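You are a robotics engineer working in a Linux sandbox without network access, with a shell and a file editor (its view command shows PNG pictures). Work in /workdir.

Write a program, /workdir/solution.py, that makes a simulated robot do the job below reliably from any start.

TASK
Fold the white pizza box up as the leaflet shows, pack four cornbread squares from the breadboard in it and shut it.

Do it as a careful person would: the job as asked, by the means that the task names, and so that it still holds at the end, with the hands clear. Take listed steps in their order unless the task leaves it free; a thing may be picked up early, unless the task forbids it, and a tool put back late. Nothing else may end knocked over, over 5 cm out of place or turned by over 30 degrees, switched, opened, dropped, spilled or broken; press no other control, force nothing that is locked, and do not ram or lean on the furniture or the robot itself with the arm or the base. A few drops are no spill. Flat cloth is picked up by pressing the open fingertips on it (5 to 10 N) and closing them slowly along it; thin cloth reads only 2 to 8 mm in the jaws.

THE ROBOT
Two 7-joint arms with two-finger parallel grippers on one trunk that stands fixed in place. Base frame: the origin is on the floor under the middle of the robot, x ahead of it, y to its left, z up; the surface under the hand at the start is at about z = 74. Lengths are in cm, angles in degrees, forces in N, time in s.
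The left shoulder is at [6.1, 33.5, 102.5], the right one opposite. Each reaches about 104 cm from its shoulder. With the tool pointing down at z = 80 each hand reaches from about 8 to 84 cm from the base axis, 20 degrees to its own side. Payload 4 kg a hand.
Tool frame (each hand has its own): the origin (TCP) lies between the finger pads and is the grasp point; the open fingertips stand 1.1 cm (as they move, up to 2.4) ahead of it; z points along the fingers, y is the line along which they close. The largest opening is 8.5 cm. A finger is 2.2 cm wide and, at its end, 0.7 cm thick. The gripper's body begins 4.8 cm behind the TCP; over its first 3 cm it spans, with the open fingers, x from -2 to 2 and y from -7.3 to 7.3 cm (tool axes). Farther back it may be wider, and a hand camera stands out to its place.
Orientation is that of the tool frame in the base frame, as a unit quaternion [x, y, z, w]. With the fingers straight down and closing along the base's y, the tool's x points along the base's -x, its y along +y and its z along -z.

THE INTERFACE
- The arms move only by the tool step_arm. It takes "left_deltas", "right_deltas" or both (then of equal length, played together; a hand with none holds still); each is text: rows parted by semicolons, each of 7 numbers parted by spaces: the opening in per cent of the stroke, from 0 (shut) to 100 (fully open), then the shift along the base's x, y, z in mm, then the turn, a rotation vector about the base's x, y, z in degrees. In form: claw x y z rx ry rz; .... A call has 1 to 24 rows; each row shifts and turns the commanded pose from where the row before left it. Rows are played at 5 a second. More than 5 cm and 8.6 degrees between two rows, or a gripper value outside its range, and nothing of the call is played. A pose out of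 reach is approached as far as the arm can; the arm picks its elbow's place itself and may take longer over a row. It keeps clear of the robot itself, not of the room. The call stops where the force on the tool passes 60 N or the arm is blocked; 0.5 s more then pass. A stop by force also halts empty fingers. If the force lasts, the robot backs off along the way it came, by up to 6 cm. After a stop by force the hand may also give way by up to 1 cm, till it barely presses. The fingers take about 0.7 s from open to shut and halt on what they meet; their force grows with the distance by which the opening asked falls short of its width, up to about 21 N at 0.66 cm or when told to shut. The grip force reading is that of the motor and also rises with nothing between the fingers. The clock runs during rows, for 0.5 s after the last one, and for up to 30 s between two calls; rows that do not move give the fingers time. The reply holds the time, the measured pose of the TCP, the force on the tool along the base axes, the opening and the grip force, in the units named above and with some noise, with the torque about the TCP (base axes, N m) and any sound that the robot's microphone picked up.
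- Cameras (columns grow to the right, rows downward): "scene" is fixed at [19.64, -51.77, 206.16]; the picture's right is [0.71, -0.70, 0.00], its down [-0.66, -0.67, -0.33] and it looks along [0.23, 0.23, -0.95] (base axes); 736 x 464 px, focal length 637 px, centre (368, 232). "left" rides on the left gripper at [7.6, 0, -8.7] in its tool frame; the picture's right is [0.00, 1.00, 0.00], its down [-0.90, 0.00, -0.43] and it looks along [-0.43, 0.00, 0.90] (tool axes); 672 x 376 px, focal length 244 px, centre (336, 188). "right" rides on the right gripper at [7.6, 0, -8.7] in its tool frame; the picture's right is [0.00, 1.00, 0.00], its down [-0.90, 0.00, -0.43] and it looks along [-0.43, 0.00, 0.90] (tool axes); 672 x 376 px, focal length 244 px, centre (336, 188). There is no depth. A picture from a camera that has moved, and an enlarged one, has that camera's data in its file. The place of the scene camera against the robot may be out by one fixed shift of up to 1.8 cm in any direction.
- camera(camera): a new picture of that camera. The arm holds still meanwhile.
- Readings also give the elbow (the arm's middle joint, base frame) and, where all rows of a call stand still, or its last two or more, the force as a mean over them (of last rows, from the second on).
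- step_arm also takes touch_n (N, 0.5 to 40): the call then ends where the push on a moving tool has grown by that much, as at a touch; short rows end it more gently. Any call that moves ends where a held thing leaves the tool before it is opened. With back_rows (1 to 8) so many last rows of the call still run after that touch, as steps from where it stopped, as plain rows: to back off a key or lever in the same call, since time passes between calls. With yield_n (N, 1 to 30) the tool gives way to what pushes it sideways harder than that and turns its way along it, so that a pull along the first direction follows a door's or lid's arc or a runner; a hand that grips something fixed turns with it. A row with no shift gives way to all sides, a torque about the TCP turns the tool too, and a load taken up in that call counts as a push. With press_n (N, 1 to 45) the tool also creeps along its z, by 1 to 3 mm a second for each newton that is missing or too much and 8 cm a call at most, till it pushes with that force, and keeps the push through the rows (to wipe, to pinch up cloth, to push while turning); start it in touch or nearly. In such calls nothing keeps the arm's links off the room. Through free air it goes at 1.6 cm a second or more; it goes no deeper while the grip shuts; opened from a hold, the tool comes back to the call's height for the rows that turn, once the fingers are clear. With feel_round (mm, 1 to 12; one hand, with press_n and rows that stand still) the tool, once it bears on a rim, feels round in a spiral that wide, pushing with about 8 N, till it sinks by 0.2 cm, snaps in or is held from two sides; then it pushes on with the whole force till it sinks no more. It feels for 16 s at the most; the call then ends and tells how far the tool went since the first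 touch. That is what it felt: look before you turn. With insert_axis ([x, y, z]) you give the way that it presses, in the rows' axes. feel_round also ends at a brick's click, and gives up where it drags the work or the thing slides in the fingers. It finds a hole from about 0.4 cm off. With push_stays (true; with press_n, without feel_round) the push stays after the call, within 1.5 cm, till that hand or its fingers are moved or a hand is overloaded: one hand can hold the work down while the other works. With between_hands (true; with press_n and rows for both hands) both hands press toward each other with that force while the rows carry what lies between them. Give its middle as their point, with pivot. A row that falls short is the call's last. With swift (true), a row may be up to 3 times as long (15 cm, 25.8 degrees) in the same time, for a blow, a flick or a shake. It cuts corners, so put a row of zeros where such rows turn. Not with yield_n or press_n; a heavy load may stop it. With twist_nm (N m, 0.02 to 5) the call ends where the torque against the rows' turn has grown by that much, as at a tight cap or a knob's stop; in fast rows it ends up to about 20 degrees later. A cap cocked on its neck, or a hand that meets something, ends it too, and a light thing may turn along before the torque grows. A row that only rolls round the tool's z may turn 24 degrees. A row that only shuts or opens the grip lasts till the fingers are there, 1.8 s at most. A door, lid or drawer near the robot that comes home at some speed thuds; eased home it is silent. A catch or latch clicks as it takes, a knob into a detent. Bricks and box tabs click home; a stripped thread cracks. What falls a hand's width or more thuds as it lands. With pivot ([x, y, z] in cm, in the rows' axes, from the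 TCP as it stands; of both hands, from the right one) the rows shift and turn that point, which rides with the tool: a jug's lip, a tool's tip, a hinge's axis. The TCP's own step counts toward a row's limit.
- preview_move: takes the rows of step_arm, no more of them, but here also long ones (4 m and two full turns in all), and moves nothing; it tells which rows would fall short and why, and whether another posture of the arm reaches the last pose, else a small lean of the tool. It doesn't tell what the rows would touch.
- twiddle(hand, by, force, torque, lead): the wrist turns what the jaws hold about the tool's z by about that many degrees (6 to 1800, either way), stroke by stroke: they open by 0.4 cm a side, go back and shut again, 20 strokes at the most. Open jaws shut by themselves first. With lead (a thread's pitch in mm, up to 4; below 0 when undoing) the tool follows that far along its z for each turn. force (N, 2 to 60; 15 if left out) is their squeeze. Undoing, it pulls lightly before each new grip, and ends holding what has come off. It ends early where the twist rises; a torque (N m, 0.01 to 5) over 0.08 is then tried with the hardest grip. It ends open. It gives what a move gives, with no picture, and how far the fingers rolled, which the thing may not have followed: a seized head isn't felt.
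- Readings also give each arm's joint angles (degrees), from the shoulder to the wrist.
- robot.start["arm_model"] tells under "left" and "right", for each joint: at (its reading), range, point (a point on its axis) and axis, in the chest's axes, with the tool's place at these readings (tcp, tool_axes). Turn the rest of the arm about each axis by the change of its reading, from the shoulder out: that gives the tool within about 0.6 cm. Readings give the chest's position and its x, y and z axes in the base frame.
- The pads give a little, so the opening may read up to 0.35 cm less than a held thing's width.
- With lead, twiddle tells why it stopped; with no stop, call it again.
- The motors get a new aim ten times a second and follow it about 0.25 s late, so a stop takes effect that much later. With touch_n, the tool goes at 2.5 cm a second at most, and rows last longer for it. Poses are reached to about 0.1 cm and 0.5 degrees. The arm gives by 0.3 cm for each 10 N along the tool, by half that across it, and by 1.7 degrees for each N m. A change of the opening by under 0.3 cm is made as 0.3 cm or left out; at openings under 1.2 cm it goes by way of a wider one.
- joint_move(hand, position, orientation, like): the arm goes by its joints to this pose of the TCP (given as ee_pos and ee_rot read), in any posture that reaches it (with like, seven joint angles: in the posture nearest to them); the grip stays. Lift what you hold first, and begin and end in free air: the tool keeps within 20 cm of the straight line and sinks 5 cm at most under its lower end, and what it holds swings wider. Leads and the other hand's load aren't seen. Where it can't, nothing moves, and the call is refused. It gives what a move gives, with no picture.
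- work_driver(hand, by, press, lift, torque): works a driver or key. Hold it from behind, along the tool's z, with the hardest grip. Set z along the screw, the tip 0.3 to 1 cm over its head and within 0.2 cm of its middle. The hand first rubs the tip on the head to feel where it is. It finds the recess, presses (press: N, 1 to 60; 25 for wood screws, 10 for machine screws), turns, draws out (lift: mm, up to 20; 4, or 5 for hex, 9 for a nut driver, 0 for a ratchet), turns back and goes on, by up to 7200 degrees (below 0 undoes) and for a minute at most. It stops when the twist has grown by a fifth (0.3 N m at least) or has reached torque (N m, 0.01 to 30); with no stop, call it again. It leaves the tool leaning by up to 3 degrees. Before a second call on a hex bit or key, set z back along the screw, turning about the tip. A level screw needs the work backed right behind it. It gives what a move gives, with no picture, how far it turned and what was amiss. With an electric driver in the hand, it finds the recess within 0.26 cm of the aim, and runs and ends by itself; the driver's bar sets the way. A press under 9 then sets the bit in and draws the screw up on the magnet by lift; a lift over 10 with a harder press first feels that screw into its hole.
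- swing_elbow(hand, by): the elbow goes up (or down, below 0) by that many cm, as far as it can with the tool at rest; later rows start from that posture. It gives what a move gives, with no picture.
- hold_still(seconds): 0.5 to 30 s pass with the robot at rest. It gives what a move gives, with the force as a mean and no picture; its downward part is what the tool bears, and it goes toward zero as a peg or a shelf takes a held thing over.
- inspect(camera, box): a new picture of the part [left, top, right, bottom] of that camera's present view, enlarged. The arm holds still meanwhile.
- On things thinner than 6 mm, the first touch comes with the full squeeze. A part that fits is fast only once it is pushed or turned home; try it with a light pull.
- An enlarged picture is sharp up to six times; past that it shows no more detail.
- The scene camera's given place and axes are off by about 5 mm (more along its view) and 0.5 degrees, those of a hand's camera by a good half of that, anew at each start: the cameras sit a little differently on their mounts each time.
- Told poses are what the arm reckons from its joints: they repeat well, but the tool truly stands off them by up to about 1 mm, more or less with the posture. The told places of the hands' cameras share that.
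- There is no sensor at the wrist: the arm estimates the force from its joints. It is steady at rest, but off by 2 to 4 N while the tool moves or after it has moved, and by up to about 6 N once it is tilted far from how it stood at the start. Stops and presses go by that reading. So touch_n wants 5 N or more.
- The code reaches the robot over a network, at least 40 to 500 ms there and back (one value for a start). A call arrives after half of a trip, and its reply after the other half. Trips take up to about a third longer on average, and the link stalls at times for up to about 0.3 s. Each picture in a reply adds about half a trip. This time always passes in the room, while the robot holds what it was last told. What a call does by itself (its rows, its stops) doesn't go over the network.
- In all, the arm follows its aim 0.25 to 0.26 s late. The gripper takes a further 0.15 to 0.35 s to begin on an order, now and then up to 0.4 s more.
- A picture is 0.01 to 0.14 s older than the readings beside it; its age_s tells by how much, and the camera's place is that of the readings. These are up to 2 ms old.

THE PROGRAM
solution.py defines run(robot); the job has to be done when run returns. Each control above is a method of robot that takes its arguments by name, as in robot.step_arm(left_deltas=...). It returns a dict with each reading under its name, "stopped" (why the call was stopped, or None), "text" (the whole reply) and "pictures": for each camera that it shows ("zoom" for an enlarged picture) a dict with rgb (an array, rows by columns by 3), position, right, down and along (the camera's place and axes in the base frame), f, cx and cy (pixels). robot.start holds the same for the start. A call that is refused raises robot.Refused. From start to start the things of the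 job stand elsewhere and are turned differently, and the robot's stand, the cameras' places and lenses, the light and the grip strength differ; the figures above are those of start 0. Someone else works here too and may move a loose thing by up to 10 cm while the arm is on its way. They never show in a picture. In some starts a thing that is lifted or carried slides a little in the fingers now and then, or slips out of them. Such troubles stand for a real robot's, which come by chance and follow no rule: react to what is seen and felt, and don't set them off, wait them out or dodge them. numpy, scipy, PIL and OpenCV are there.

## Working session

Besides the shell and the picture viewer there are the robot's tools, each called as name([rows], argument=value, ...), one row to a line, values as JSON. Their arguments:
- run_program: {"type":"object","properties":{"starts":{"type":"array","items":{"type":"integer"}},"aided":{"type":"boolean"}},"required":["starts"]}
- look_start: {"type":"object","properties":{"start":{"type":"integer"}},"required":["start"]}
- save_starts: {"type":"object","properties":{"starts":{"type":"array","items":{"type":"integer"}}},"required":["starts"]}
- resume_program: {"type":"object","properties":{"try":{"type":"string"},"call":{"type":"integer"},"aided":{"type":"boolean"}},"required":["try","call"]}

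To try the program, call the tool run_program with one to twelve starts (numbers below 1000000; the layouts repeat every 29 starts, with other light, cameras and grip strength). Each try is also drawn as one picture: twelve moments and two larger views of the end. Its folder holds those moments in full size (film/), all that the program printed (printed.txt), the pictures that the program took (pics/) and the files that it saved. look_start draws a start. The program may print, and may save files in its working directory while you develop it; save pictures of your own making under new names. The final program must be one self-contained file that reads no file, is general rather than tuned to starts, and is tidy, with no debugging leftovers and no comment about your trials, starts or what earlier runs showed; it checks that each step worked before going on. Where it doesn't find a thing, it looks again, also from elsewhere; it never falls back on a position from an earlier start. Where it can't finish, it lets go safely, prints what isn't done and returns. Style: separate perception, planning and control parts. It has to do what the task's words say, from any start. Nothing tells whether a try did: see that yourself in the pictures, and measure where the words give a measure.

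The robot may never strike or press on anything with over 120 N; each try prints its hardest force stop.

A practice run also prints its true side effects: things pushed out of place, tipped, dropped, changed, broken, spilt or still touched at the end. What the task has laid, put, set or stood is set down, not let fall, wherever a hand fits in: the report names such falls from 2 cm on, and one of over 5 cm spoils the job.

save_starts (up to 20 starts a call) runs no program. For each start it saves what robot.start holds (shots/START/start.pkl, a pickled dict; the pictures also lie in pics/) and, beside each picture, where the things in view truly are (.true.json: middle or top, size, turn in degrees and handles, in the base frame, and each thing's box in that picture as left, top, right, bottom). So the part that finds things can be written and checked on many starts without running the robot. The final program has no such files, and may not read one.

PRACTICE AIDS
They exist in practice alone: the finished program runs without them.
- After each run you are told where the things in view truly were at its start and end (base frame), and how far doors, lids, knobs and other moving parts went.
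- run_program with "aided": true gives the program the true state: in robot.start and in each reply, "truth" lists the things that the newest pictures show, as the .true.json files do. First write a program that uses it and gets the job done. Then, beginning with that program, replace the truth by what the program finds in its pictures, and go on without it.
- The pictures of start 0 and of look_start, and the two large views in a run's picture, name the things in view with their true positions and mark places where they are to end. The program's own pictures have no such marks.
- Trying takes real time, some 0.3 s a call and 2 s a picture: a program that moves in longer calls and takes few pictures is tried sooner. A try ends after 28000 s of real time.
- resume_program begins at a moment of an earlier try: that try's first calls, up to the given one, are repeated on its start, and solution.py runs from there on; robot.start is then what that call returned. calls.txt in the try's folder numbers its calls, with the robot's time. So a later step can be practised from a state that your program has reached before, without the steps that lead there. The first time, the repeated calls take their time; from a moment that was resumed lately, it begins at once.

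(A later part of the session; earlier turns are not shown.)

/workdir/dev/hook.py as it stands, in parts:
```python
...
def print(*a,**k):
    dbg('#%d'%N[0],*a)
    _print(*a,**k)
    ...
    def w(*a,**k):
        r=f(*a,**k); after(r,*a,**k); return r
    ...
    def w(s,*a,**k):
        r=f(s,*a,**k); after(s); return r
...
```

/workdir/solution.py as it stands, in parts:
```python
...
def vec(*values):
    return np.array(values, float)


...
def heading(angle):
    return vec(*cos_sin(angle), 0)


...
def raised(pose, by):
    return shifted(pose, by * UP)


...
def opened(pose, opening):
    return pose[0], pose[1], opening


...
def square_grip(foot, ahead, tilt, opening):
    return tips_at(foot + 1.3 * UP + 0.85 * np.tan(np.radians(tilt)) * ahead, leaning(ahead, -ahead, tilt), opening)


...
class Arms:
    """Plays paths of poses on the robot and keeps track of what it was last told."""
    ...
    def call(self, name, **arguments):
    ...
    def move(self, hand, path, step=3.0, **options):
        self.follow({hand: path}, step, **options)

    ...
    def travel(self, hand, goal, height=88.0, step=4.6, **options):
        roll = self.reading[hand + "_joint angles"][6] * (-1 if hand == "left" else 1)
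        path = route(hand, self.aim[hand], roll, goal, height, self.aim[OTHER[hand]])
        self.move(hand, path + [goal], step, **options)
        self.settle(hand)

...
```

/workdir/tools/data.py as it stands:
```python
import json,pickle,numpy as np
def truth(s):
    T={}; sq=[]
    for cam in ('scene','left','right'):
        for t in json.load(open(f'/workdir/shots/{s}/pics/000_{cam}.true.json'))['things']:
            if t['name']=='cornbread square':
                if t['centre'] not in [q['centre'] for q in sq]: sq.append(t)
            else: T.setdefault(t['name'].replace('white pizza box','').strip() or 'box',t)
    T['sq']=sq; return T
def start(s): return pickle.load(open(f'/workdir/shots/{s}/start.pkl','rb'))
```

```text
truly, at the start (base frame, cm): white pizza box middle [57.1, -29.4, 74.2], turned 57.0 degrees; cornbread square middle [67.5, 6.4, 76.5], turned -95.0 degrees; white pizza box inside top [56.9, -29.3, 74.3], turned 57.0 degrees; cornbread square middle [57.7, -0.8, 76.5], turned -97.0 degrees; cornbread square middle [58.3, 7.1, 76.5], turned -92.0 degrees; cornbread square middle [66.9, -1.5, 76.5], turned -91.0 degrees; white pizza box left side middle [51.0, -38.7, 74.2], turned to -0.0 degrees (shut 90.0, open 0.0); white pizza box left front ear middle [60.8, -45.1, 74.2], turned to -0.0 degrees (shut 90.0, open 0.0); white pizza box front wall middle [66.8, -35.8, 74.2], turned to -0.0 degrees (shut 90.0, open 0.0); white pizza box wall top middle [69.1, -37.3, 74.2], turned to -0.0 degrees (shut 90.0, open 0.0); white pizza box left back ear middle [41.3, -32.3, 74.2], turned to -0.0 degrees (shut 90.0, open 0.0); white pizza box inner wall middle [71.4, -38.8, 74.2], turned to 0.0 degrees (shut 90.0, open 0.0); white pizza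 box back wall middle [47.4, -23.0, 74.2], turned to -0.1 degrees (shut 90.0, open 0.0); white pizza box right side middle [63.2, -20.1, 74.2], turned to -0.0 degrees (shut 90.0, open 0.0); white pizza box right front ear middle [73.0, -26.6, 74.2], turned to -0.0 degrees (shut 90.0, open 0.0); white pizza box right back ear middle [53.5, -13.8, 74.2], turned to -0.0 degrees (shut 90.0, open 0.0)
truly, at the end (base frame, cm): white pizza box middle [44.8, -14.7, 74.1], turned -166.0 degrees; cornbread square middle [49.3, -17.1, 75.8], turned -166.0 degrees; white pizza box inside top [44.8, -14.9, 74.3], turned -166.0 degrees; cornbread square middle [42.8, -18.9, 75.8], turned -165.0 degrees; cornbread square middle [47.6, -10.8, 75.8], turned -166.0 degrees; cornbread square middle [41.0, -12.5, 75.8], turned -165.0 degrees; napkin middle [55.7, 27.2, 75.8], its own corners [[59.8, 29.4, 74.1], [65.3, 23.4, 74.1], [57.2, 18.4, 74.1], [44.6, 36.0, 74.1]], 29% lying open; white pizza box right back ear middle [41.3, -24.8, 76.6], turned to 89.5 degrees (shut 90.0, open 0.0); white pizza box wall top middle [42.6, -6.2, 79.1], turned to 84.2 degrees (shut 90.0, open 0.0); white pizza box back wall middle [47.1, -23.7, 76.6], turned to 87.5 degrees (shut 90.0, open 0.0); white pizza box front wall middle [42.5, -5.8, 76.6], turned to 89.4 degrees (shut 90.0, open 0.0); white pizza box inner wall middle [42.7, -6.5, 76.7], turned to 95.0 degrees (shut 90.0, open 0.0); white pizza box lid flap middle [42.8, -7.0, 76.9], turned to 86.6 degrees (shut 90.0, open 0.0); white pizza box right front ear middle [37.0, -7.6, 76.6], turned to 89.6 degrees (shut 90.0, open 0.0); white pizza box left back ear middle [52.7, -21.8, 76.6], turned to 89.5 degrees (shut 90.0, open 0.0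); green t-shirt middle [57.2, -75.9, 77.0], its own corners (two of the hem, then the upper outer ends) [[58.3, -79.1, 74.9], [59.0, -76.5, 74.1], [65.8, -70.1, 74.1], [47.2, -78.6, 74.2]], the middle of its top edge [55.5, -71.5, 74.2], 21% lying open
truly, parts that move: white pizza box left side turns from 90 (shut) to 0 (open) degrees: -0 at the start, -0 to 145.5 on the way, 89.3 at the end; white pizza box left front ear turns from 90 (shut) to 0 (open) degrees: -0 at the start, -26.1 to 141.8 on the way, 89.6 at the end; white pizza box front wall turns from 90 (shut) to 0 (open) degrees: -0 at the start, -0 to 90.6 on the way, 89.4 at the end; white pizza box wall top turns from 90 (shut) to 0 (open) degrees: -0 at the start, -0 to 85.8 on the way, 84.2 at the end; white pizza box left back ear turns from 90 (shut) to 0 (open) degrees: -0 at the start, -26.1 to 142 on the way, 89.5 at the end; white pizza box inner wall turns from 90 (shut) to 0 (open) degrees: 0 at the start, 0 to 122.6 on the way, 95 at the end; white pizza box back wall turns from 90 (shut) to 0 (open) degrees: -0.1 at the start, -0.4 to 90.5 on the way, 87.5 at the end; white pizza box right side turns from 90 (shut) to 0 (open) degrees: -0 at the start, -0 to 145.9 on the way, 89.3 at the end
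Trying again, because the square is no longer where it was.
END t=1137 calls=508 real=1599

start 64: the program ran to its end; ended at 1106 s after 480 calls; force stops 0; side effects: none; picture: runs/057_start64/film.png
truly, at the start (base frame, cm): white pizza box middle [64.3, -20.0, 74.2], turned 73.0 degrees; cornbread square middle [64.2, 16.7, 76.5], turned -97.0 degrees; white pizza box inside top [64.2, -19.9, 74.3], turned 73.0 degrees; cornbread square middle [62.9, 8.8, 76.5], turned -102.0 degrees; cornbread square middle [72.0, 7.3, 76.5], turned -96.0 degrees; cornbread square middle [73.2, 15.2, 76.5], turned -100.0 degrees; napkin middle [60.7, 32.2, 75.8], its own corners [[64.8, 34.4, 74.1], [70.3, 28.4, 74.1], [62.2, 23.3, 74.1], [49.6, 41.0, 74.1]], 29% lying open; white pizza box lid middle [42.7, -13.2, 74.1], turned to 0.1 degrees (shut 90.0, open 0.0); white pizza box left lid wing middle [39.3, -22.7, 74.1], turned to 0.0 degrees (shut 90.0, open 0.0); breadboard middle [68.1, 12.0, 74.5], turned -99.0 degrees; white pizza box back wall middle [53.3, -16.5, 74.2], turned to -0.1 degrees (shut 90.0, open 0.0); white pizza box lid flap middle [32.5, -10.0, 74.2], turned to 0.0 degrees (shut 90.0, open 0.0); white pizza box right lid wing middle [45.4, -3.4, 74.1], turned to 0.0 degrees (shut 90.0, open 0.0); white pizza box left back ear middle [50.0, -27.1, 74.2], turned to -0.0 degrees (shut 90.0, open 0.0); white pizza box right back ear middle [56.6, -5.9, 74.2], turned to -0.0 degrees (shut 90.0, open 0.0); white pizza box left side middle [61.0, -30.6, 74.2], turned to -0.0 degrees (shut 90.0, open 0.0)
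truly, at the end (base frame, cm): white pizza box middle [50.3, -9.3, 74.1], turned -165.0 degrees; cornbread square middle [54.8, -11.5, 75.8], turned -165.0 degrees; white pizza box inside top [50.4, -9.5, 74.3], turned -165.0 degrees; cornbread square middle [48.2, -13.3, 75.8], turned -165.0 degrees; cornbread square middle [53.1, -5.3, 75.8], turned -165.0 degrees; cornbread square middle [46.4, -7.1, 75.8], turned -165.0 degrees; white pizza box wall top middle [48.1, -0.8, 79.1], turned to 84.6 degrees (shut 90.0, open 0.0); white pizza box front wall middle [48.0, -0.4, 76.6], turned to 89.4 degrees (shut 90.0, open 0.0); white pizza box inner wall middle [48.2, -1.1, 76.7], turned to 94.5 degrees (shut 90.0, open 0.0); white pizza box lid flap middle [48.3, -1.6, 76.8], turned to 86.4 degrees (shut 90.0, open 0.0); napkin middle [60.7, 32.2, 75.8], its own corners [[64.8, 34.4, 74.1], [70.3, 28.4, 74.1], [62.2, 23.3, 74.1], [49.6, 41.0, 74.1]], 29% lying open; green t-shirt middle [62.2, -70.9, 77.0], its own corners (two of the hem, then the upper outer ends) [[63.3, -74.1, 74.9], [64.0, -71.5, 74.1], [70.8, -65.1, 74.1], [52.2, -73.6, 74.2]], the middle of its top edge [60.5, -66.5, 74.2], 21% lying open; white pizza box right back ear middle [46.8, -19.4, 76.6], turned to 89.4 degrees (shut 90.0, open 0.0); white pizza box lid middle [50.5, -10.0, 78.9], turned to 93.3 degrees (shut 90.0, open 0.0); breadboard middle [68.1, 12.0, 74.5], turned -99.0 degrees; white pizza box right side middle [41.9, -11.5, 76.6], turned to 89.4 degrees (shut 90.0, open 0.0)
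truly, parts that move: white pizza box lid turns from 90 (shut) to 0 (open) degrees: 0.1 at the start, -0.3 to 93.3 on the way, 93.3 at the end; white pizza box left lid wing turns from 90 (shut) to 0 (open) degrees: 0 at the start, 0 to 159.7 on the way, 93.6 at the end; white pizza box back wall turns from 90 (shut) to 0 (open) degrees: -0.1 at the start, -0.6 to 90.5 on the way, 87.5 at the end; white pizza box lid flap turns from 90 (shut) to 0 (open) degrees: 0 at the start, 0 to 109.7 on the way, 86.4 at the end; white pizza box right lid wing turns from 90 (shut) to 0 (open) degrees: 0 at the start, 0 to 159.3 on the way, 93.5 at the end; white pizza box left back ear turns from 90 (shut) to 0 (open) degrees: -0 at the start, -24 to 141.6 on the way, 89.6 at the end; white pizza box right back ear turns from 90 (shut) to 0 (open) degrees: -0 at the start, -26 to 142.9 on the way, 89.4 at the end; white pizza box left side turns from 90 (shut) to 0 (open) degrees: -0 at the start, -0 to 144.8 on the way, 89.4 at the end
END t=1106 calls=480 real=1554

start 66: the program ran to its end; ended at 1272 s after 559 calls; force stops 0; side effects: cornbread broken; cornbread broken; cornbread was dropped, not set down; cornbread square was let fall 15 cm into its place; picture: runs/057_start66/film.png
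truly, at the start (base frame, cm): white pizza box middle [59.3, -11.8, 74.2], turned 160.0 degrees; cornbread square middle [69.2, 17.3, 76.5], turned -81.0 degrees; white pizza box inside top [59.3, -12.0, 74.3], turned 160.0 degrees; cornbread square middle [68.4, 25.2, 76.5], turned -85.0 degrees; cornbread square middle [60.1, 16.3, 76.5], turned -87.0 degrees; cornbread square middle [59.3, 24.2, 76.5], turned -82.0 degrees; white pizza box right side middle [48.9, -8.0, 74.2], turned to -0.0 degrees (shut 90.0, open 0.0); white pizza box right back ear middle [45.0, -18.9, 74.2], turned to -0.0 degrees (shut 90.0, open 0.0); white pizza box back wall middle [55.4, -22.8, 74.2], turned to -0.1 degrees (shut 90.0, open 0.0); white pizza box front wall middle [63.3, -0.9, 74.2], turned to -0.0 degrees (shut 90.0, open 0.0); white pizza box right front ear middle [52.9, 3.0, 74.2], turned to -0.0 degrees (shut 90.0, open 0.0); napkin middle [55.7, 42.2, 75.8], its own corners [[59.8, 44.4, 74.1], [65.3, 38.4, 74.1], [57.2, 33.3, 74.1], [44.6, 51.0, 74.1]], 29% lying open; white pizza box left side middle [69.8, -15.6, 74.2], turned to -0.0 degrees (shut 90.0, open 0.0); white pizza box left back ear middle [65.8, -26.5, 74.2], turned to -0.0 degrees (shut 90.0, open 0.0); white pizza box wall top middle [64.2, 1.7, 74.2], turned to -0.0 degrees (shut 90.0, open 0.0); white pizza box right lid wing middle [42.0, -30.1, 74.1], turned to 0.0 degrees (shut 90.0, open 0.0)
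truly, at the end (base frame, cm): white pizza box middle [39.6, -4.1, 74.1], turned -150.0 degrees; cornbread square middle [50.6, 25.8, 76.6], turned -90.0 degrees; white pizza box inside top [39.6, -4.3, 74.3], turned -150.0 degrees; cornbread square middle [43.9, -5.4, 75.8], turned -61.0 degrees; cornbread square middle [38.0, -8.7, 75.8], turned -151.0 degrees; cornbread square middle [59.2, 24.4, 76.5], turned -82.0 degrees; white pizza box wall top middle [35.2, 3.6, 79.1], turned to 84.4 degrees (shut 90.0, open 0.0); white pizza box lid flap middle [52.6, -27.1, 90.2], turned to 50.0 degrees (shut 90.0, open 0.0); white pizza box right lid wing middle [41.8, -24.4, 84.4], turned to 93.6 degrees (shut 90.0, open 0.0); white pizza box front wall middle [35.0, 3.9, 76.6], turned to 89.4 degrees (shut 90.0, open 0.0); white pizza box inner wall middle [35.4, 3.2, 76.7], turned to 94.7 degrees (shut 90.0, open 0.0); green t-shirt middle [57.2, -60.9, 77.0], its own corners (two of the hem, then the upper outer ends) [[58.3, -64.1, 74.9], [59.0, -61.5, 74.1], [65.8, -55.1, 74.1], [47.2, -63.6, 74.2]], the middle of its top edge [55.5, -56.5, 74.2], 21% lying open; white pizza box left side middle [47.1, 0.2, 76.6], turned to 88.9 degrees (shut 90.0, open 0.0); white pizza box lid middle [49.3, -21.2, 82.7], turned to -0.2 degrees (shut 90.0, open 0.0); napkin middle [55.7, 42.2, 75.8], its own corners [[59.8, 44.4, 74.1], [65.3, 38.4, 74.1], [57.2, 33.3, 74.1], [44.6, 51.0, 74.1]], 29% lying open; breadboard middle [64.3, 20.8, 74.5], turned -84.0 degrees
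truly, parts that move: white pizza box right side turns from 90 (shut) to 0 (open) degrees: -0 at the start, -0 to 143.5 on the way, 89.4 at the end; white pizza box right back ear turns from 90 (shut) to 0 (open) degrees: -0 at the start, -20.4 to 142.4 on the way, 85.3 at the end; white pizza box back wall turns from 90 (shut) to 0 (open) degrees: -0.1 at the start, -0.4 to 90.5 on the way, 39.3 at the end; white pizza box front wall turns from 90 (shut) to 0 (open) degrees: -0 at the start, -0 to 90.6 on the way, 89.4 at the end; white pizza box right front ear turns from 90 (shut) to 0 (open) degrees: -0 at the start, -20.4 to 141.6 on the way, 89.6 at the end; white pizza box left side turns from 90 (shut) to 0 (open) degrees: -0 at the start, -0 to 141.8 on the way, 88.9 at the end; white pizza box left back ear turns from 90 (shut) to 0 (open) degrees: -0 at the start, -15.8 to 141.6 on the way, 84.8 at the end; white pizza box wall top turns from 90 (shut) to 0 (open) degrees: -0 at the start, -0 to 86.1 on the way, 84.4 at the end
Trying again, because a move was cut short (stopped in row 11 (left hand): the force on the tool changed by as much as was asked; the commanded pose now lies on the row's line, as far along as the tool got).
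Trying again, because the square slipped out.
Trying again, because the fingers missed the square.
Trying again, because the fingers missed the square.
Trying again, because the fingers missed the square.
Trying again, because the fingers missed the square.
Trying again, because the fingers missed the square.
Stopped because the tries ran out. Not done: four squares are packed; the lid is shut.
END t=1272 calls=559 real=1845

start 67: the program ran to its end; ended at 1083 s after 479 calls; force stops 0; side effects: none; picture: runs/057_start67/film.png
truly, at the start (base frame, cm): white pizza box middle [63.5, -16.7, 74.2], turned 140.0 degrees; cornbread square middle [63.8, 18.1, 76.5], turned 88.0 degrees; white pizza box inside top [63.4, -16.8, 74.3], turned 140.0 degrees; cornbread square middle [73.0, 17.3, 76.5], turned 82.0 degrees; cornbread square middle [63.1, 10.1, 76.5], turned 84.0 degrees; cornbread square middle [72.3, 9.3, 76.5], turned 87.0 degrees; napkin middle [60.7, 32.2, 75.8], its own corners [[64.8, 34.4, 74.1], [70.3, 28.4, 74.1], [62.2, 23.4, 74.1], [49.6, 41.0, 74.1]], 29% lying open; breadboard middle [68.0, 13.7, 74.5], turned 85.0 degrees; white pizza box right back ear middle [47.5, -18.4, 74.2], turned to -0.0 degrees (shut 90.0, open 0.0); white pizza box back wall middle [55.9, -25.6, 74.2], turned to -0.1 degrees (shut 90.0, open 0.0); white pizza box right lid wing middle [40.8, -27.8, 74.1], turned to 0.0 degrees (shut 90.0, open 0.0); white pizza box lid middle [48.8, -34.0, 74.1], turned to 0.1 degrees (shut 90.0, open 0.0); white pizza box right front ear middle [62.6, -0.6, 74.2], turned to -0.0 degrees (shut 90.0, open 0.0); white pizza box right side middle [55.0, -9.5, 74.2], turned to -0.0 degrees (shut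 90.0, open 0.0); white pizza box left back ear middle [64.5, -32.7, 74.2], turned to -0.0 degrees (shut 90.0, open 0.0); white pizza box left lid wing middle [56.3, -40.8, 74.1], turned to 0.0 degrees (shut 90.0, open 0.0)
truly, at the end (base frame, cm): white pizza box middle [50.3, -9.3, 74.1], turned -165.0 degrees; cornbread square middle [54.5, -11.6, 75.8], turned 15.0 degrees; white pizza box inside top [50.3, -9.4, 74.3], turned -165.0 degrees; cornbread square middle [47.8, -13.4, 75.8], turned 15.0 degrees; cornbread square middle [52.8, -5.3, 75.8], turned 15.0 degrees; cornbread square middle [46.3, -7.0, 75.8], turned 15.0 degrees; white pizza box wall top middle [48.0, -0.7, 79.1], turned to 84.7 degrees (shut 90.0, open 0.0); white pizza box front wall middle [47.9, -0.4, 76.6], turned to 89.4 degrees (shut 90.0, open 0.0); white pizza box inner wall middle [48.1, -1.1, 76.7], turned to 94.5 degrees (shut 90.0, open 0.0); napkin middle [60.7, 32.2, 75.8], its own corners [[64.8, 34.4, 74.1], [70.3, 28.4, 74.1], [62.2, 23.4, 74.1], [49.6, 41.0, 74.1]], 29% lying open; green t-shirt middle [62.2, -70.9, 77.0], its own corners (two of the hem, then the upper outer ends) [[63.3, -74.1, 74.9], [64.0, -71.5, 74.1], [70.8, -65.1, 74.1], [52.2, -73.6, 74.2]], the middle of its top edge [60.5, -66.5, 74.2], 21% lying open; white pizza box right back ear middle [46.8, -19.3, 76.6], turned to 89.4 degrees (shut 90.0, open 0.0); white pizza box lid middle [50.5, -10.0, 78.9], turned to 93.3 degrees (shut 90.0, open 0.0); breadboard middle [68.0, 13.7, 74.5], turned 85.0 degrees; white pizza box right side middle [41.9, -11.5, 76.6], turned to 89.4 degrees (shut 90.0, open 0.0); white pizza box right lid wing middle [42.5, -11.7, 77.0], turned to 93.1 degrees (shut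 90.0, open 0.0)
truly, parts that move: white pizza box right back ear turns from 90 (shut) to 0 (open) degrees: -0 at the start, -24.5 to 142.2 on the way, 89.4 at the end; white pizza box back wall turns from 90 (shut) to 0 (open) degrees: -0.1 at the start, -0.4 to 90.5 on the way, 87.5 at the end; white pizza box right lid wing turns from 90 (shut) to 0 (open) degrees: 0 at the start, 0 to 158.7 on the way, 93.1 at the end; white pizza box lid turns from 90 (shut) to 0 (open) degrees: 0.1 at the start, -0.3 to 93.3 on the way, 93.3 at the end; white pizza box right front ear turns from 90 (shut) to 0 (open) degrees: -0 at the start, -24.6 to 141.7 on the way, 89.6 at the end; white pizza box right side turns from 90 (shut) to 0 (open) degrees: -0 at the start, -0 to 145 on the way, 89.4 at the end; white pizza box left back ear turns from 90 (shut) to 0 (open) degrees: -0 at the start, -15.7 to 141.8 on the way, 89.5 at the end; white pizza box left lid wing turns from 90 (shut) to 0 (open) degrees: 0 at the start, 0 to 158.5 on the way, 92.8 at the end
END t=1083 calls=479 real=1515
```

```bash
cd /workdir; grep -n "Trying\|Stopped" runs/057_start66/log.txt | cut -c1-120; awk '/find_packed/{f=1} f' runs/057_start66/log.txt | sed 's/ J\[[^]]*\]//; s/ [a-z]*=-\?[0-9]*//g' | cut -c1-330 | head -120
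```

```text
447:#364 Trying again, because a move was cut short (stopped in row 11 (left hand): the force on the tool changed by as 
500:#406 Trying again, because the square slipped out.
533:#432 Trying again, because the fingers missed the square.
564:#456 Trying again, because the fingers missed the square.
618:#499 Trying again, because the fingers missed the square.
649:#523 Trying again, because the fingers missed the square.
680:#547 Trying again, because the fingers missed the square.
694:#557 Stopped because the tries ran out. Not done: four squares are packed; the lid is shut.
#356 pic left find_packed/view_from
   squares [] true [(69.2, 17.3, 76.5, 99), (68.4, 25.2, 76.5, 95), (60.1, 16.3, 76.5, 93), (59.3, 24.2, 76.5, 98)]
#357 view_from/travel L e(0,0,0) F(0,-3,1) w0.00/32 | (39.6 -4.1 210)
#358 pic left find_loose/view_from
   squares [(59.3, 24.2, 75.0, 98), (60.2, 16.4, 75.0, 93), (68.4, 25.2, 75.0, 95), (69.2, 17.3, 75.0, 98)] true [(69.2, 17.3, 76.5, 99), (68.4, 25.2, 76.5, 95), (60.1, 16.3, 76.5, 93), (59.3, 24.2, 76.5, 98)]
#359 transfer/travel L e(0,0,0) F(0,-1,0) w6.17/0 | (39.6 -4.1 210)
#360 pic left transfer/find_again
   squares [(60.1, 16.3, 75.0, 94), (69.3, 17.3, 75.0, 99), (68.5, 25.3, 75.0, 95)] true [(69.2, 17.3, 76.5, 99), (68.4, 25.2, 76.5, 95), (60.1, 16.3, 76.5, 93), (59.3, 24.2, 76.5, 98)]
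#361 take/travel L e(0,0,0) F(0,-3,0) w6.17/0 | (39.6 -4.1 210) SQ[(67.0,19.2,76.5,99,0)]
#362 take/lower L e(0,-0.1,-1.5) F(-1,-2,2) w6.17/1 | (39.6 -4.1 210) stopped in row 11 (left hand): the force on the tool changed by as much as was asked; the commanded pose now lies on the row's line, as far along as the tool got
   joints [17.2, 53.5, 2.2, 69.4, 3.7, 48.2, -27.5] [-27.1, 9.3, 1.5, 101.2, -0.4, 69.5, 28.9]
#363 take/leave_square L e(0,0,0) F(0,-2,2) w6.17/0 | (39.6 -4.1 210)
#364 take/leave_square L e(0,0,0) F(0,-2,-2) w6.17/0 | (39.6 -4.1 210) SQ[(66.9,19.2,76.5,99,0)]
#364 Trying again, because a move was cut short (stopped in row 11 (left hand): the force on the tool changed by as much as was asked; the commanded pose now lies on the row's line, as far along as the tool got).
#365 let_go/unload L e(0,0.1,-0.1) F(0,-2,-1) w6.17/0 | (39.6 -4.1 210)
#366 let_go/unload L e(0,0.1,-0.1) F(0,-2,-1) w6.17/0 | (39.6 -4.1 210)
#367 let_go/draw_back L e(0,0,0) F(0,-1,-2) w6.17/0 | (39.6 -4.1 210)
#368 rest/travel  | (39.6 -4.1 210)
#369 view_from/travel  | (39.6 -4.1 210)
#370 pic right look_at_box/view_from
#371 view_from/travel  | (39.6 -4.1 210)
#372 pic right look_at_box/view_from
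#373 rest/travel  | (39.6 -4.1 210)
#374 look_at_box/rest  | (39.6 -4.1 210)
   share 0.84
#374 SEEN (39.3 -4.0 209)
     TRUE (39.6 -4.1 210)
#375 view_from/travel  | (39.6 -4.1 210)
#376 pic left find_packed/view_from
   squares [] true [(66.9, 19.2, 76.5, 99), (68.4, 25.2, 76.5, 95), (60.1, 16.3, 76.5, 93), (59.3, 24.2, 76.5, 98)]
#377 view_from/travel L e(0,0,0) F(0,-2,0) w0.00/35 | (39.6 -4.1 210)
#378 pic left find_loose/view_from
   squares [(59.3, 24.2, 75.0, 98), (60.2, 16.4, 75.0, 94), (66.8, 19.3, 75.0, 99), (68.4, 25.2, 75.0, 95)] true [(66.9, 19.2, 76.5, 99), (68.4, 25.2, 76.5, 95), (60.1, 16.3, 76.5, 93), (59.3, 24.2, 76.5, 98)]
#379 transfer/travel L e(0,0,0) F(1,-4,-1) w6.77/0 | (39.6 -4.1 210)
#380 pic left transfer/find_again
   squares [(59.1, 24.3, 75.0, 98), (60.0, 16.3, 75.0, 93), (67.0, 19.3, 75.0, 99), (68.4, 25.2, 75.0, 95)] true [(66.9, 19.2, 76.5, 99), (68.4, 25.2, 76.5, 95), (60.1, 16.3, 76.5, 93), (59.3, 24.2, 76.5, 98)]
#381 take/travel L e(0,0,0) F(1,-3,-1) w6.77/0 | (39.6 -4.1 210)
#382 take/lower L e(0,0.1,0) F(0,-2,0) w6.77/0 | (39.6 -4.1 210)
#383 transfer/take L e(0,0.1,0.1) F(0,-2,1) w4.95/7 | (39.6 -4.1 210)
#384 transfer/take L e(0,0.1,0.1) F(0,-2,1) w4.95/7 | (39.6 -4.1 210)
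#385 transfer/carry L e(0,0,0) F(0,-2,-1) w4.95/7 | (39.6 -4.1 210) SQ[(68.4,25.1,81.7,95,0)]
#386 carry/travel L e(0,0,0) F(2,-2,0) w4.95/7 | (39.6 -4.1 210) SQ[(43.9,-5.4,81.7,119,0)]
#387 pic scene transfer/confirm
   wood 0.0
#388 set_down/lower L e(0,0.1,-0.1) F(0,-2,0) w4.95/7 | (39.6 -4.1 210) SQ[(43.9,-5.4,76.1,119,0)]
#389 set_down/lower L e(-0.1,0,0) F(-1,-2,3) w5.02/8 | (39.6 -4.1 210) SQ[(43.9,-5.5,75.8,119,0)]
#390 set_down/leave_square L e(0,0.1,-0.1) F(0,-2,1) w5.84/0 | (39.6 -4.1 210) SQ[(43.9,-5.4,75.8,119,0)]
#391 set_down/leave_square L e(-0.1,0.1,-0.1) F(1,-4,-2) w5.84/0 | (39.6 -4.1 210)
#392 view_from/travel  | (39.6 -4.1 210)
#393 pic left find_packed/view_from
   squares [(44.0, -5.4, 74.3, 119)] true [(66.9, 19.2, 76.5, 99), (43.9, -5.4, 75.8, 119), (60.1, 16.3, 76.5, 93), (59.3, 24.2, 76.5, 98)]
#394 view_from/travel L e(0,0,0) F(0,-1,1) w0.00/35 | (39.6 -4.1 210)
#395 pic left find_loose/view_from
   squares [(59.3, 24.2, 75.0, 99), (60.2, 16.3, 75.0, 93), (66.8, 19.3, 75.0, 99)] true [(66.9, 19.2, 76.5, 99), (43.9, -5.4, 75.8, 119), (60.1, 16.3, 76.5, 93), (59.3, 24.2, 76.5, 98)]
#396 transfer/travel L e(0,0,0) F(1,-2,0) w6.11/0 | (39.6 -4.1 210)
#397 pic left transfer/find_again
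   squares [(60.1, 16.3, 75.0, 93), (67.0, 19.2, 75.0, 99)] true [(66.9, 19.2, 76.5, 99), (43.9, -5.4, 75.8, 119), (60.1, 16.3, 76.5, 93), (59.3, 24.2, 76.5, 98)]
#398 take/travel L e(0,0,0) F(0,-2,1) w6.11/0 | (39.6 -4.1 210)
#399 take/lower L e(0,0,0) F(0,-2,2) w6.11/0 | (39.6 -4.1 210)
#400 transfer/take L e(0,0,0) F(0,-2,2) w4.85/0 | (39.6 -4.1 210)
#401 transfer/take L e(0,0,0) F(0,-2,2) w4.85/0 | (39.6 -4.1 210)
#402 transfer/take L e(0,0,0) F(0,-2,2) w4.12/0 | (39.6 -4.1 210) stopped in row 4 (left hand): the held thing left the tool; the commanded pose is now the measured one
#403 transfer/take L e(0,0,0) F(0,-2,1) w4.12/0 | (39.6 -4.1 210)
#404 transfer/take L e(0,0,0) F(0,-2,1) w4.12/1 | (39.6 -4.1 210)
#405 transfer/take L e(0,0,0) F(0,-2,1) w4.12/2 | (39.6 -4.1 210)
#406 transfer/carry L e(0,0,0) F(0,-3,-1) w4.12/1 | (39.6 -4.1 210) SQ[(67.0,19.2,81.7,99,0)]
#406 Trying again, because the square slipped out.
#407 let_go/unload L e(0,0,0) F(0,-3,0) w4.12/1 | (39.6 -4.1 210) SQ[(67.1,19.2,81.7,99,0)]
#408 let_go/unload L e(0,0,0) F(0,-3,0) w4.12/1 | (39.6 -4.1 210) SQ[(67.0,19.2,81.6,99,0)]
#409 let_go/draw_back L e(0,0.1,0) F(0,-2,-1) w4.12/1 | (39.6 -4.1 210) SQ[(65.8,19.1,89.6,99,0)]
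#410 rest/travel  | (39.6 -4.1 210) SQ[(37.8,22.0,100.0,90,10)]
#411 view_from/travel  | (39.6 -4.1 210)
#412 pic right look_at_box/view_from
#413 view_from/travel  | (39.6 -4.1 210)
#414 pic right look_at_box/view_from
#415 rest/travel  | (39.6 -4.1 210)
#416 look_at_box/rest  | (39.6 -4.1 210)
   share 0.86
#416 SEEN (39.3 -4.0 209)
     TRUE (39.6 -4.1 210)
#417 view_from/travel  | (39.6 -4.1 210) SQ[(32.9,-1.3,96.0,74,3)]
#418 pic left find_packed/view_from
   squares [(44.0, -5.5, 74.3, 119)] true [(33.0, -1.3, 96.0, 74), (43.9, -5.4, 75.8, 119), (60.1, 16.3, 76.5, 93), (59.3, 24.2, 76.5, 98)]
#419 view_from/travel L e(0,0,0) F(0,-2,0) w2.71/37 | (39.6 -4.1 210) SQ[(56.3,21.4,93.1,76,1)]
#420 pic left find_loose/view_from
   squares [(59.3, 24.2, 75.0, 98), (60.2, 16.4, 75.0, 94)] true [(56.3, 21.4, 93.1, 76), (43.9, -5.4, 75.8, 119), (60.1, 16.3, 76.5, 93), (59.3, 24.2, 76.5, 98)]
#421 transfer/travel L e(0,0,0) F(-1,-1,0) w6.11/0 | (39.6 -4.1 210) SQ[(50.6,25.8,76.6,90,90)] heard: thud
#422 pic left transfer/find_again
   squares [(49.8, 26.8, 74.0, 2), (59.4, 24.2, 75.0, 98), (60.2, 16.2, 75.0, 92)] true [(50.6, 25.8, 76.6, 90), (43.9, -5.4, 75.8, 119), (60.1, 16.3, 76.5, 93), (59.3, 24.2, 76.5, 98)]
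#423 take/travel L e(0,0,0) F(1,-4,0) w6.11/0 | (39.6 -4.1 210)
#424 take/lower L e(0,-0.1,-0.1) F(0,-3,0) w6.11/0 | (39.6 -4.1 210)
#425 transfer/take L e(0,-0.1,-0.1) F(0,-3,0) w4.85/0 | (39.6 -4.1 210)
#426 transfer/take L e(0.1,-0.1,-0.1) F(0,-3,0) w4.85/0 | (39.6 -4.1 210)
#427 transfer/take L e(0,0,0) F(0,-2,-1) w4.19/0 | (39.6 -4.1 210) SQ[(59.3,24.1,76.5,98,0)] stopped in row 4 (left hand): the held thing left the tool; the commanded pose is now the measured one
#428 transfer/take L e(0,0,0) F(1,-2,0) w4.19/1 | (39.6 -4.1 210)
#429 transfer/take L e(-0.1,-0.1,0) F(0,-1,-1) w4.19/1 | (39.6 -4.1 210) SQ[(59.2,24.1,76.6,98,0)]
#430 transfer/take L e(-0.1,-0.1,0) F(1,-1,-1) w4.19/1 | (39.6 -4.1 210)
#431 take/leave_square L e(-0.1,-0.1,0) F(1,-1,-1) w6.07/0 | (39.6 -4.1 210) SQ[(59.2,24.1,76.5,98,0)]
#432 take/leave_square L e(0,0,0.1) F(-1,-3,-1) w6.07/0 | (39.6 -4.1 210)
#432 Trying again, because the fingers missed the square.
#433 let_go/unload L e(0,0,0) F(-1,-3,0) w6.07/0 | (39.6 -4.1 210)
#434 let_go/unload L e(0,0,0.1) F(-1,-4,-1) w6.07/0 | (39.6 -4.1 210)
#435 let_go/draw_back L e(-0.1,0.1,0.1) F(1,-4,-3) w6.07/0 | (39.6 -4.1 210)
#436 rest/travel  | (39.6 -4.1 210)
#437 view_from/travel  | (39.6 -4.1 210)
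#438 pic right look_at_box/view_from
#439 view_from/travel  | (39.6 -4.1 210)
#440 pic right look_at_box/view_from
#441 rest/travel  | (39.6 -4.1 210)
#442 look_at_box/rest  | (39.6 -4.1 210)
   share 0.89
#442 SEEN (39.3 -4.0 209)
     TRUE (39.6 -4.1 210)
#443 view_from/travel  | (39.6 -4.1 210)
#444 pic left find_packed/view_from
   squares [(44.1, -5.5, 74.3, 121)] true [(50.6, 25.8, 76.6, 90), (43.9, -5.4, 75.8, 119), (60.1, 16.3, 76.5, 93), (59.2, 24.1, 76.5, 98)]
#445 view_from/travel L e(0,0,0) F(-1,-1,0) w0.00/32 | (39.6 -4.1 210)
#446 pic left find_loose/view_from
   squares [(59.3, 23.9, 75.0, 99), (60.1, 16.4, 75.0, 93)] true [(50.6, 25.8, 76.6, 90), (43.9, -5.4, 75.8, 119), (60.1, 16.3, 76.5, 93), (59.2, 24.1, 76.5, 98)]
#447 transfer/travel L e(0,0,0) F(0,-2,1) w6.11/0 | (39.6 -4.1 210)
```

```bash
cd /workdir && cat > work/t35.py <<'E'
import re,glob,sys
import numpy as np
rows=[]
for f in sorted(glob.glob('/workdir/runs/05[567]_start*/log.txt')):
    L=open(f).read(); run=f.split('/')[-2]
    shut=np.median([int(x) for x in re.findall(r'L e\S+ F\S+ w0.00/(\d+)',L)])
    out=[];cur=[]
    for l in L.split('\n'):
        m=re.match(r'#\d+ t=\d+ (transfer/take|transfer/carry) L .*? w(\S+)/(\d+)',l)
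        if m:
            s=m[2]+'/'+m[3]+('!' if 'held thing' in l else '')
            if not cur or cur[-1]!=s: cur.append(s)
        elif cur: out.append('>'.join(c for c in cur if not re.match(r'4\.[78]\d/0$',c))); cur=[]
    rows.append((shut,run,out))
for s,run,out in sorted(rows): print('%d'%s,run[1:3]+'_'+run[9:],' | '.join(out))
E
python3 work/t35.py | cut -c1-260; grep -h "cornbread square" -A8 shots/8/pics/000_scene.true.json | head -0; python3 - <<'E'
import sys; sys.path.insert(0,'/workdir/tools')
from data import *
print(set(tuple(q['size']) for s in range(29) for q in truth(s)['sq']))
E
```

```text
12 56_41 4.40/6 | 4.44/6>4.44/5>4.40/5 | 4.40/7>4.40/6 | 4.44/6>4.44/5
12 57_62 4.39/7>4.39/6 | 4.43/5>4.43/6 | 4.90/0>4.43/5 | 4.43/5
13 55_41 4.40/5>4.40/6 | 4.48/7>4.20/0!>4.20/0 | 4.44/6 | 4.44/6>4.44/5 | 4.48/7>4.48/8>4.48/7
14 55_36 4.45/6
14 55_37 4.48/5>4.48/6 | 4.48/6 | 4.45/6 | 4.48/6
14 57_36 4.39/7 | 4.45/6>4.45/5 | 4.39/7 | 4.45/5>4.45/6
15 55_40 4.40/6 | 4.40/6>4.05/0!>4.23/0 | 4.40/6 | 4.40/6>4.40/7 | 4.40/7
15 56_47 4.44/6>4.44/7>4.44/6 | 4.44/6 | 4.44/6 | 4.44/6>4.44/5
16 55_35 4.39/6>4.39/7 | 4.39/7 | 4.39/7>4.39/6 | 4.39/7
16 56_54 4.41/7>4.41/8 | 4.41/7 | 4.41/6>4.41/7>4.41/6 | 4.41/8>4.41/7
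18 55_31 4.43/5>4.43/4 | 4.43/5 | 4.43/5 | 4.43/5>4.43/4
18 55_39 4.44/6 | 5.00/6>5.00/5 | 4.40/7 | 4.44/6>4.40/6
18 56_56 4.45/6>4.45/5 | 4.45/5 | 4.45/4>4.45/5 | 4.41/6
18 57_56 4.45/5>4.45/6 | 4.45/6>4.45/5 | 4.45/6>4.41/5 | 4.41/5>4.45/6>4.41/5
18 57_59 4.44/6 | 4.44/5 | 4.44/6 | 4.44/6
20 56_50 
20 56_55 4.41/8>4.41/7 | 4.41/7>4.41/6 | 4.41/7 | 4.41/7>4.41/8
20 57_50 5.04/6>5.04/5>5.04/6 | 5.04/6>5.00/6 | 4.40/8 | 4.44/7>4.44/6
20 57_63 4.44/5>4.39/5 | 4.44/4>4.44/5 | 4.39/6>4.44/5>4.39/5 | 4.39/5>4.39/6
21 55_33 4.44/8>4.41/8 | 4.41/7>4.41/8 | 5.00/6 | 4.41/8
21 56_48 4.39/7 | 4.45/6>4.45/7 | 4.45/6 | 4.45/6>4.45/5
21 56_49 4.44/5>4.44/6>4.44/7 | 4.44/5 | 4.44/6>4.44/7 | 4.44/7>4.44/6
21 57_64 4.44/6>4.44/5>4.44/6 | 4.44/5 | 4.44/5>4.44/6 | 4.44/5
22 57_58 4.40/8 | 4.40/9>4.40/8 | 4.40/8 | 4.43/7>4.43/6
23 56_42 4.39/6 | 4.39/5>4.39/6 | 4.39/5>4.39/6 | 4.39/6
24 56_43 4.45/7>4.45/6>4.45/7 | 4.40/7>4.40/6 | 4.40/7 | 4.45/6
24 57_67 4.44/7 | 4.44/6 | 4.44/7 | 4.44/6>4.44/7
27 55_57 4.39/6 | 4.39/6 | 4.39/5 | 4.45/5
27 56_52 4.45/7 | 4.45/6>4.45/7 | 4.39/7 | 4.45/7>4.45/6>4.45/7
28 55_38 4.48/7 | 4.44/6>4.44/5>4.44/6 | 4.44/9 | 4.44/8>4.44/7
28 55_51 
28 56_51 4.40/9>4.40/8 | 4.40/7 | 4.45/7 | 4.45/7>4.40/7 | 4.45/7>4.45/8>4.45/7
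30 55_46 4.39/10>4.39/9 | 4.44/8 | 4.44/8>4.39/8 | 4.39/11>4.39/10
30 57_61 4.45/7>4.45/6 | 4.39/7 | 4.39/8 | 4.45/7>4.39/7
31 57_60 4.35/11 | 4.39/8>4.45/8>4.39/8 | 4.39/11 | 4.39/8
34 57_66 4.95/7 | 4.12/0!>4.12/0>4.12/1>4.12/2>4.12/1 | 4.19/0!>4.19/1 | 4.22/1>4.22/0 | 4.39/8>4.39/7>4.39/8 | 4.19/1 | 4.22/0 | 4.22/1
{(4.6, 5.2, 3.0)}
```

```bash
cd /workdir && ls dev; ls runs | grep -E "^05[1-4]"; for r in 052 053 054; do echo == $r; cut -c1-220 runs/${r}_start46/printed.txt | head -30; done
```

```text
dbg.py
e1.py
e10.py
e11.py
e12.py
e13.py
e14.py
e15.py
e16.py
e17.py
e18.py
e19.py
e2.py
e20.py
e21.py
e22.py
e23.py
e24.py
e3.py
e4.py
e5.py
e6.py
e7.py
e8.py
e9.py
g1.py
g2.py
hook.py
j1.py
j2.py
j3.py
lib0.py
m1.py
old_c_plan.py
old_d_ctrl.py
probe.py
s1.py
t_plan.py
051_start46
052_start46
053_start46
054_start46
== 052
== 053
== 054
```

```bash
cd /workdir && cat dev/g2.py; for r in 052 053 054; do echo == $r; cut -c1-250 runs/${r}_start46/log.txt | grep -v "^#" | head -30; done; sed -n 395,405p runs/057_start66/calls.txt; cat tools/res.py
```

```text
def run(robot):
    F=open('log.txt','w'); a=Arms(robot); h='left'
    def show(): r=a.reading; return '%.2f/%.1f%s'%(r['left_grip_width'],r['left_gripper_force'],'!'*bool(r['stopped']))
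    def cmd(ws,dz=0):
        a.call('step_arm',left_deltas='; '.join('%.4f 0 0 %.3f 0 0 0'%(100*w/8.5,dz*(-1)**i) for i,w in enumerate(ws))); a.aim[h]=opened(a.aim[h],ws[-1]); return show()
    def wait(): a.wait(0.5); return show()
    S={'%.2f'%w:(lambda w=w:(cmd([w+0.6]*2),cmd([w]*2))[1]) for w in (4.25,4.23,4.21)}
    S['crush']=lambda:(cmd([4.8]),cmd([0]*2))[1]
    for (x,y,yaw),(name,act) in zip(((65.1,-4.0,84),(56.9,5.3,86),(66.0,4.1,80),(55.9,-2.6,82)),S.items()):
        g=square_grip(vec(x,y,75),heading(yaw-90),10,4.6)
        a.aim[h]=opened(a.aim[h],6.1); a.move(h,[raised(a.aim[h],6)]); a.travel(h,raised(opened(g,6.1),6),80); a.move(h,[opened(g,6.1)],1.0)
        print(name,*[act()+'>'+wait() for _ in range(2 if name=='crush' else 14)],file=F,flush=True); cmd([6.1])
== 052
4.53 4.61/0.2>4.61/0.4 4.56/1.5>4.56/1.7 4.56/1.0>4.56/1.8 mv 4.61/0.6>4.61/0.7
4.5 4.56/1.8>4.56/1.0 4.56/0.7>4.56/1.4 4.51/2.4>4.51/1.8 mv 4.56/1.5>4.56/1.0
4.47 4.51/2.5>4.51/2.8 4.56/1.2>4.56/1.2 4.51/1.7>4.51/2.2 mv 4.56/1.1>4.56/1.1
4.44 4.51/2.2>4.51/2.3 4.51/2.9>4.51/3.5 4.32/24.9>4.44/0.1 mv 4.49/0.1>4.49/0.2
4.42 4.49/0.2>4.49/0.0 4.49/0.1>4.49/0.1 4.49/0.0>4.49/0.1 mv 4.49/0.2>4.49/0.0
4.4 4.44/1.7>4.44/1.0 4.44/1.1>4.44/1.2 4.49/1.0>4.49/0.8 mv 4.49/0.4>4.49/0.1
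4.38 4.44/1.6>4.44/1.5 4.44/1.1>4.44/0.6 4.49/0.7>4.49/0.6 mv 4.39/1.5>4.39/1.6
4.36 4.44/0.9>4.44/1.3 4.39/1.9>4.39/2.5 4.44/1.1>4.44/0.8 mv 4.39/2.5>4.39/2.0
4.33 4.32/6.3>4.32/6.2 4.63/0.1!>4.37/0.8 4.39/0.2>4.39/0.8 mv 4.39/0.6>4.39/0.9
4.3 4.37/1.1>4.37/1.9 4.37/1.3>4.37/0.8 4.32/1.9>4.37/2.3 mv 4.37/0.8>4.37/1.2
== 053
mv4.28 4.27/0.5!>4.37/2.9 4.37/3.6>4.37/3.2 4.32/0.7!>4.32/2.1 4.37/1.2>4.37/0.6 4.37/1.8>4.37/0.8 4.32/1.6>4.32/1.6 4.37/1.2>4.37/0.8 4.39/0.8>4.39/0.6 4.32/1.9>4.32/2.0 4.37/0.9>4.37/1.4
still4.2 4.44/8.4>4.44/8.9 4.44/9.6>4.44/9.0 4.39/10.2>4.39/10.4 4.39/8.9>4.39/8.9 4.39/10.3>4.39/10.4 4.44/8.0>4.39/10.6 4.39/8.3>4.39/8.8 4.44/7.5>4.39/10.2 4.39/8.8>4.39/8.6 4.39/8.4>4.39/9.2
ramp4.28 4.44/7.3>4.44/6.7 4.44/5.5>4.44/6.0 4.49/5.6!>4.39/17.3 4.39/6.5>4.39/6.5 4.39/4.3!>4.37/2.9 4.32/0.1!>4.37/1.1 4.44/0.1>4.44/0.2 4.32/2.4>4.32/2.9 4.32/1.3>4.32/1.5 4.32/1.6>4.32/1.8
near4.28 4.37/11.8>4.32/0.9 4.32/1.2>4.32/0.7 4.37/0.5>4.37/0.5 4.37/0.7>4.37/0.7 4.32/1.8>4.32/1.2 4.32/0.8>4.32/0.9 4.37/1.1>4.37/0.5 4.37/0.3>4.37/0.1 4.32/1.8>4.32/1.2 4.32/0.8>4.32/0.9
== 054
4.25 5.23/1.6>4.39/6.1 4.39/4.5>4.39/4.8 4.03/27.3!>4.37/1.1 4.32/2.4>4.32/1.9 4.32/0.9>4.32/1.3 4.27/2.6>4.27/2.3 4.32/1.5>4.32/1.2 4.37/0.9>4.37/1.3 4.32/1.8>4.32/1.7 4.32/1.3>4.32/0.6 4.27/2.5>4.27/1.9 4.32/0.8>4.32/1.4 4.37/1.0>4.37/1.2 4.32/1.6>
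4.23 4.39/4.9>4.39/5.4 4.37/6.7>4.37/6.5 4.39/4.8>4.39/4.6 4.37/5.9>4.37/6.6 4.37/5.2>4.37/5.4 4.44/1.1!>4.32/2.3 4.32/3.4>4.32/3.0 4.32/0.7!>4.32/1.6 4.32/2.4>4.32/1.9 4.32/1.1>4.32/1.4 4.32/2.6>4.32/3.0 4.32/1.1>4.32/0.9 4.32/2.6>4.32/2.9 4.32/1.3>
4.21 4.39/9.1>4.39/9.4 4.39/9.1>4.39/8.7 4.39/9.2>4.39/9.3 4.39/10.2>4.39/9.2 4.39/8.6>4.39/8.4 4.39/9.7>4.39/9.5 4.39/9.1>4.39/9.8 4.44/7.4>4.39/10.2 4.39/10.1>4.39/10.3 4.39/10.2>4.39/9.9 4.39/10.4>4.39/9.6 4.39/9.2>4.39/8.8 4.39/8.8>4.39/9.3 4.39/
crush 3.65/33.3>3.65/33.6 3.36/39.6>3.31/40.1
395 960.5 s camera
396 963.3 s step_arm
397 963.5 s camera
398 965.5 s step_arm
399 968.8 s step_arm
400 970.8 s step_arm
401 972.0 s hold_still
402 974.6 s step_arm
403 975.6 s step_arm
404 976.5 s step_arm
405 977.8 s hold_still
import sys,glob,zlib,base64,subprocess
run,call=sys.argv[1:3]; f=glob.glob(f'/workdir/runs/{int(run):03d}_*/**/state_{call}.pkl',recursive=True)
f=[x for x in f if len(sys.argv)<4 or 'start%s/'%sys.argv[3] in x][0]
subprocess.run('./mkdev',cwd='/workdir',shell=True)
open('/workdir/solution.py','a').write('\nSTATE=%r\n'%base64.b64encode(zlib.compress(open(f,'rb').read())).decode()); print(f)
```

```bash
cd /workdir && ls runs/057_start66/state_*; cat > dev/g3.py <<'E'
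def run(robot):
    F=open('log.txt','w'); a=Arms(robot); h='left'
    def show(): r=a.reading; return '%.2f/%.0f%s'%(r['left_grip_width'],r['left_gripper_force'],'!'*bool(r['stopped']))
    def cmd(ws,dz=0):
        a.call('step_arm',left_deltas='; '.join('%.4f 0 0 %.3f 0 0 0'%(100*w/8.5,dz*(-1)**i) for i,w in enumerate(ws))); a.aim[h]=opened(a.aim[h],ws[-1]); return show()
    def wait(): a.wait(0.5); return show()
    S={'%.2f'%w:(lambda w=w:(cmd([4.79]*4),cmd([w]*4))[1]) for w in WS}
    for (x,y,yaw),(name,act) in zip(((69.2,17.3,99),(68.4,25.2,95),(60.1,16.3,93),(59.3,24.2,98)),S.items()):
        g=square_grip(vec(x,y,75),heading(yaw-90),10,4.6)
        a.aim[h]=opened(a.aim[h],6.1); a.move(h,[raised(a.aim[h],6)]); a.travel(h,raised(opened(g,6.1),6),88); a.move(h,[opened(g,6.1)],1.0)
        print(name,*[act()+'>'+wait() for _ in range(12)],'probe',*[(cmd([5.0]*2),cmd([w]*3))[1] for w in (4.55,4.5,4.45)],file=F,flush=True); cmd([6.1]*2)
E
cat src/[a-d]_*.py dev/g3.py > solution.py; echo "WS=(4.15,4.11,4.07,4.0)" >> solution.py; grep -n "SQ\[" runs/057_start66/log.txt | head -3 | cut -c1-60
```

```text
runs/057_start66/state_126.pkl
runs/057_start66/state_16.pkl
runs/057_start66/state_163.pkl
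runs/057_start66/state_221.pkl
runs/057_start66/state_235.pkl
runs/057_start66/state_265.pkl
runs/057_start66/state_296.pkl
runs/057_start66/state_326.pkl
runs/057_start66/state_354.pkl
runs/057_start66/state_374.pkl
runs/057_start66/state_416.pkl
runs/057_start66/state_442.pkl
runs/057_start66/state_45.pkl
runs/057_start66/state_466.pkl
runs/057_start66/state_509.pkl
runs/057_start66/state_533.pkl
runs/057_start66/state_557.pkl
runs/057_start66/state_76.pkl
runs/057_start66/state_91.pkl
1:#1 t=6 rest/travel  J[(-6,8,-28,104,4,69,-23) (4,33,-32,78
442:#361 t=889 take/travel L e(0,0,0) F(0,-3,0) w6.17/0 J[(1
446:#364 t=895 take/leave_square L e(0,0,0) F(0,-2,-2) w6.17
```

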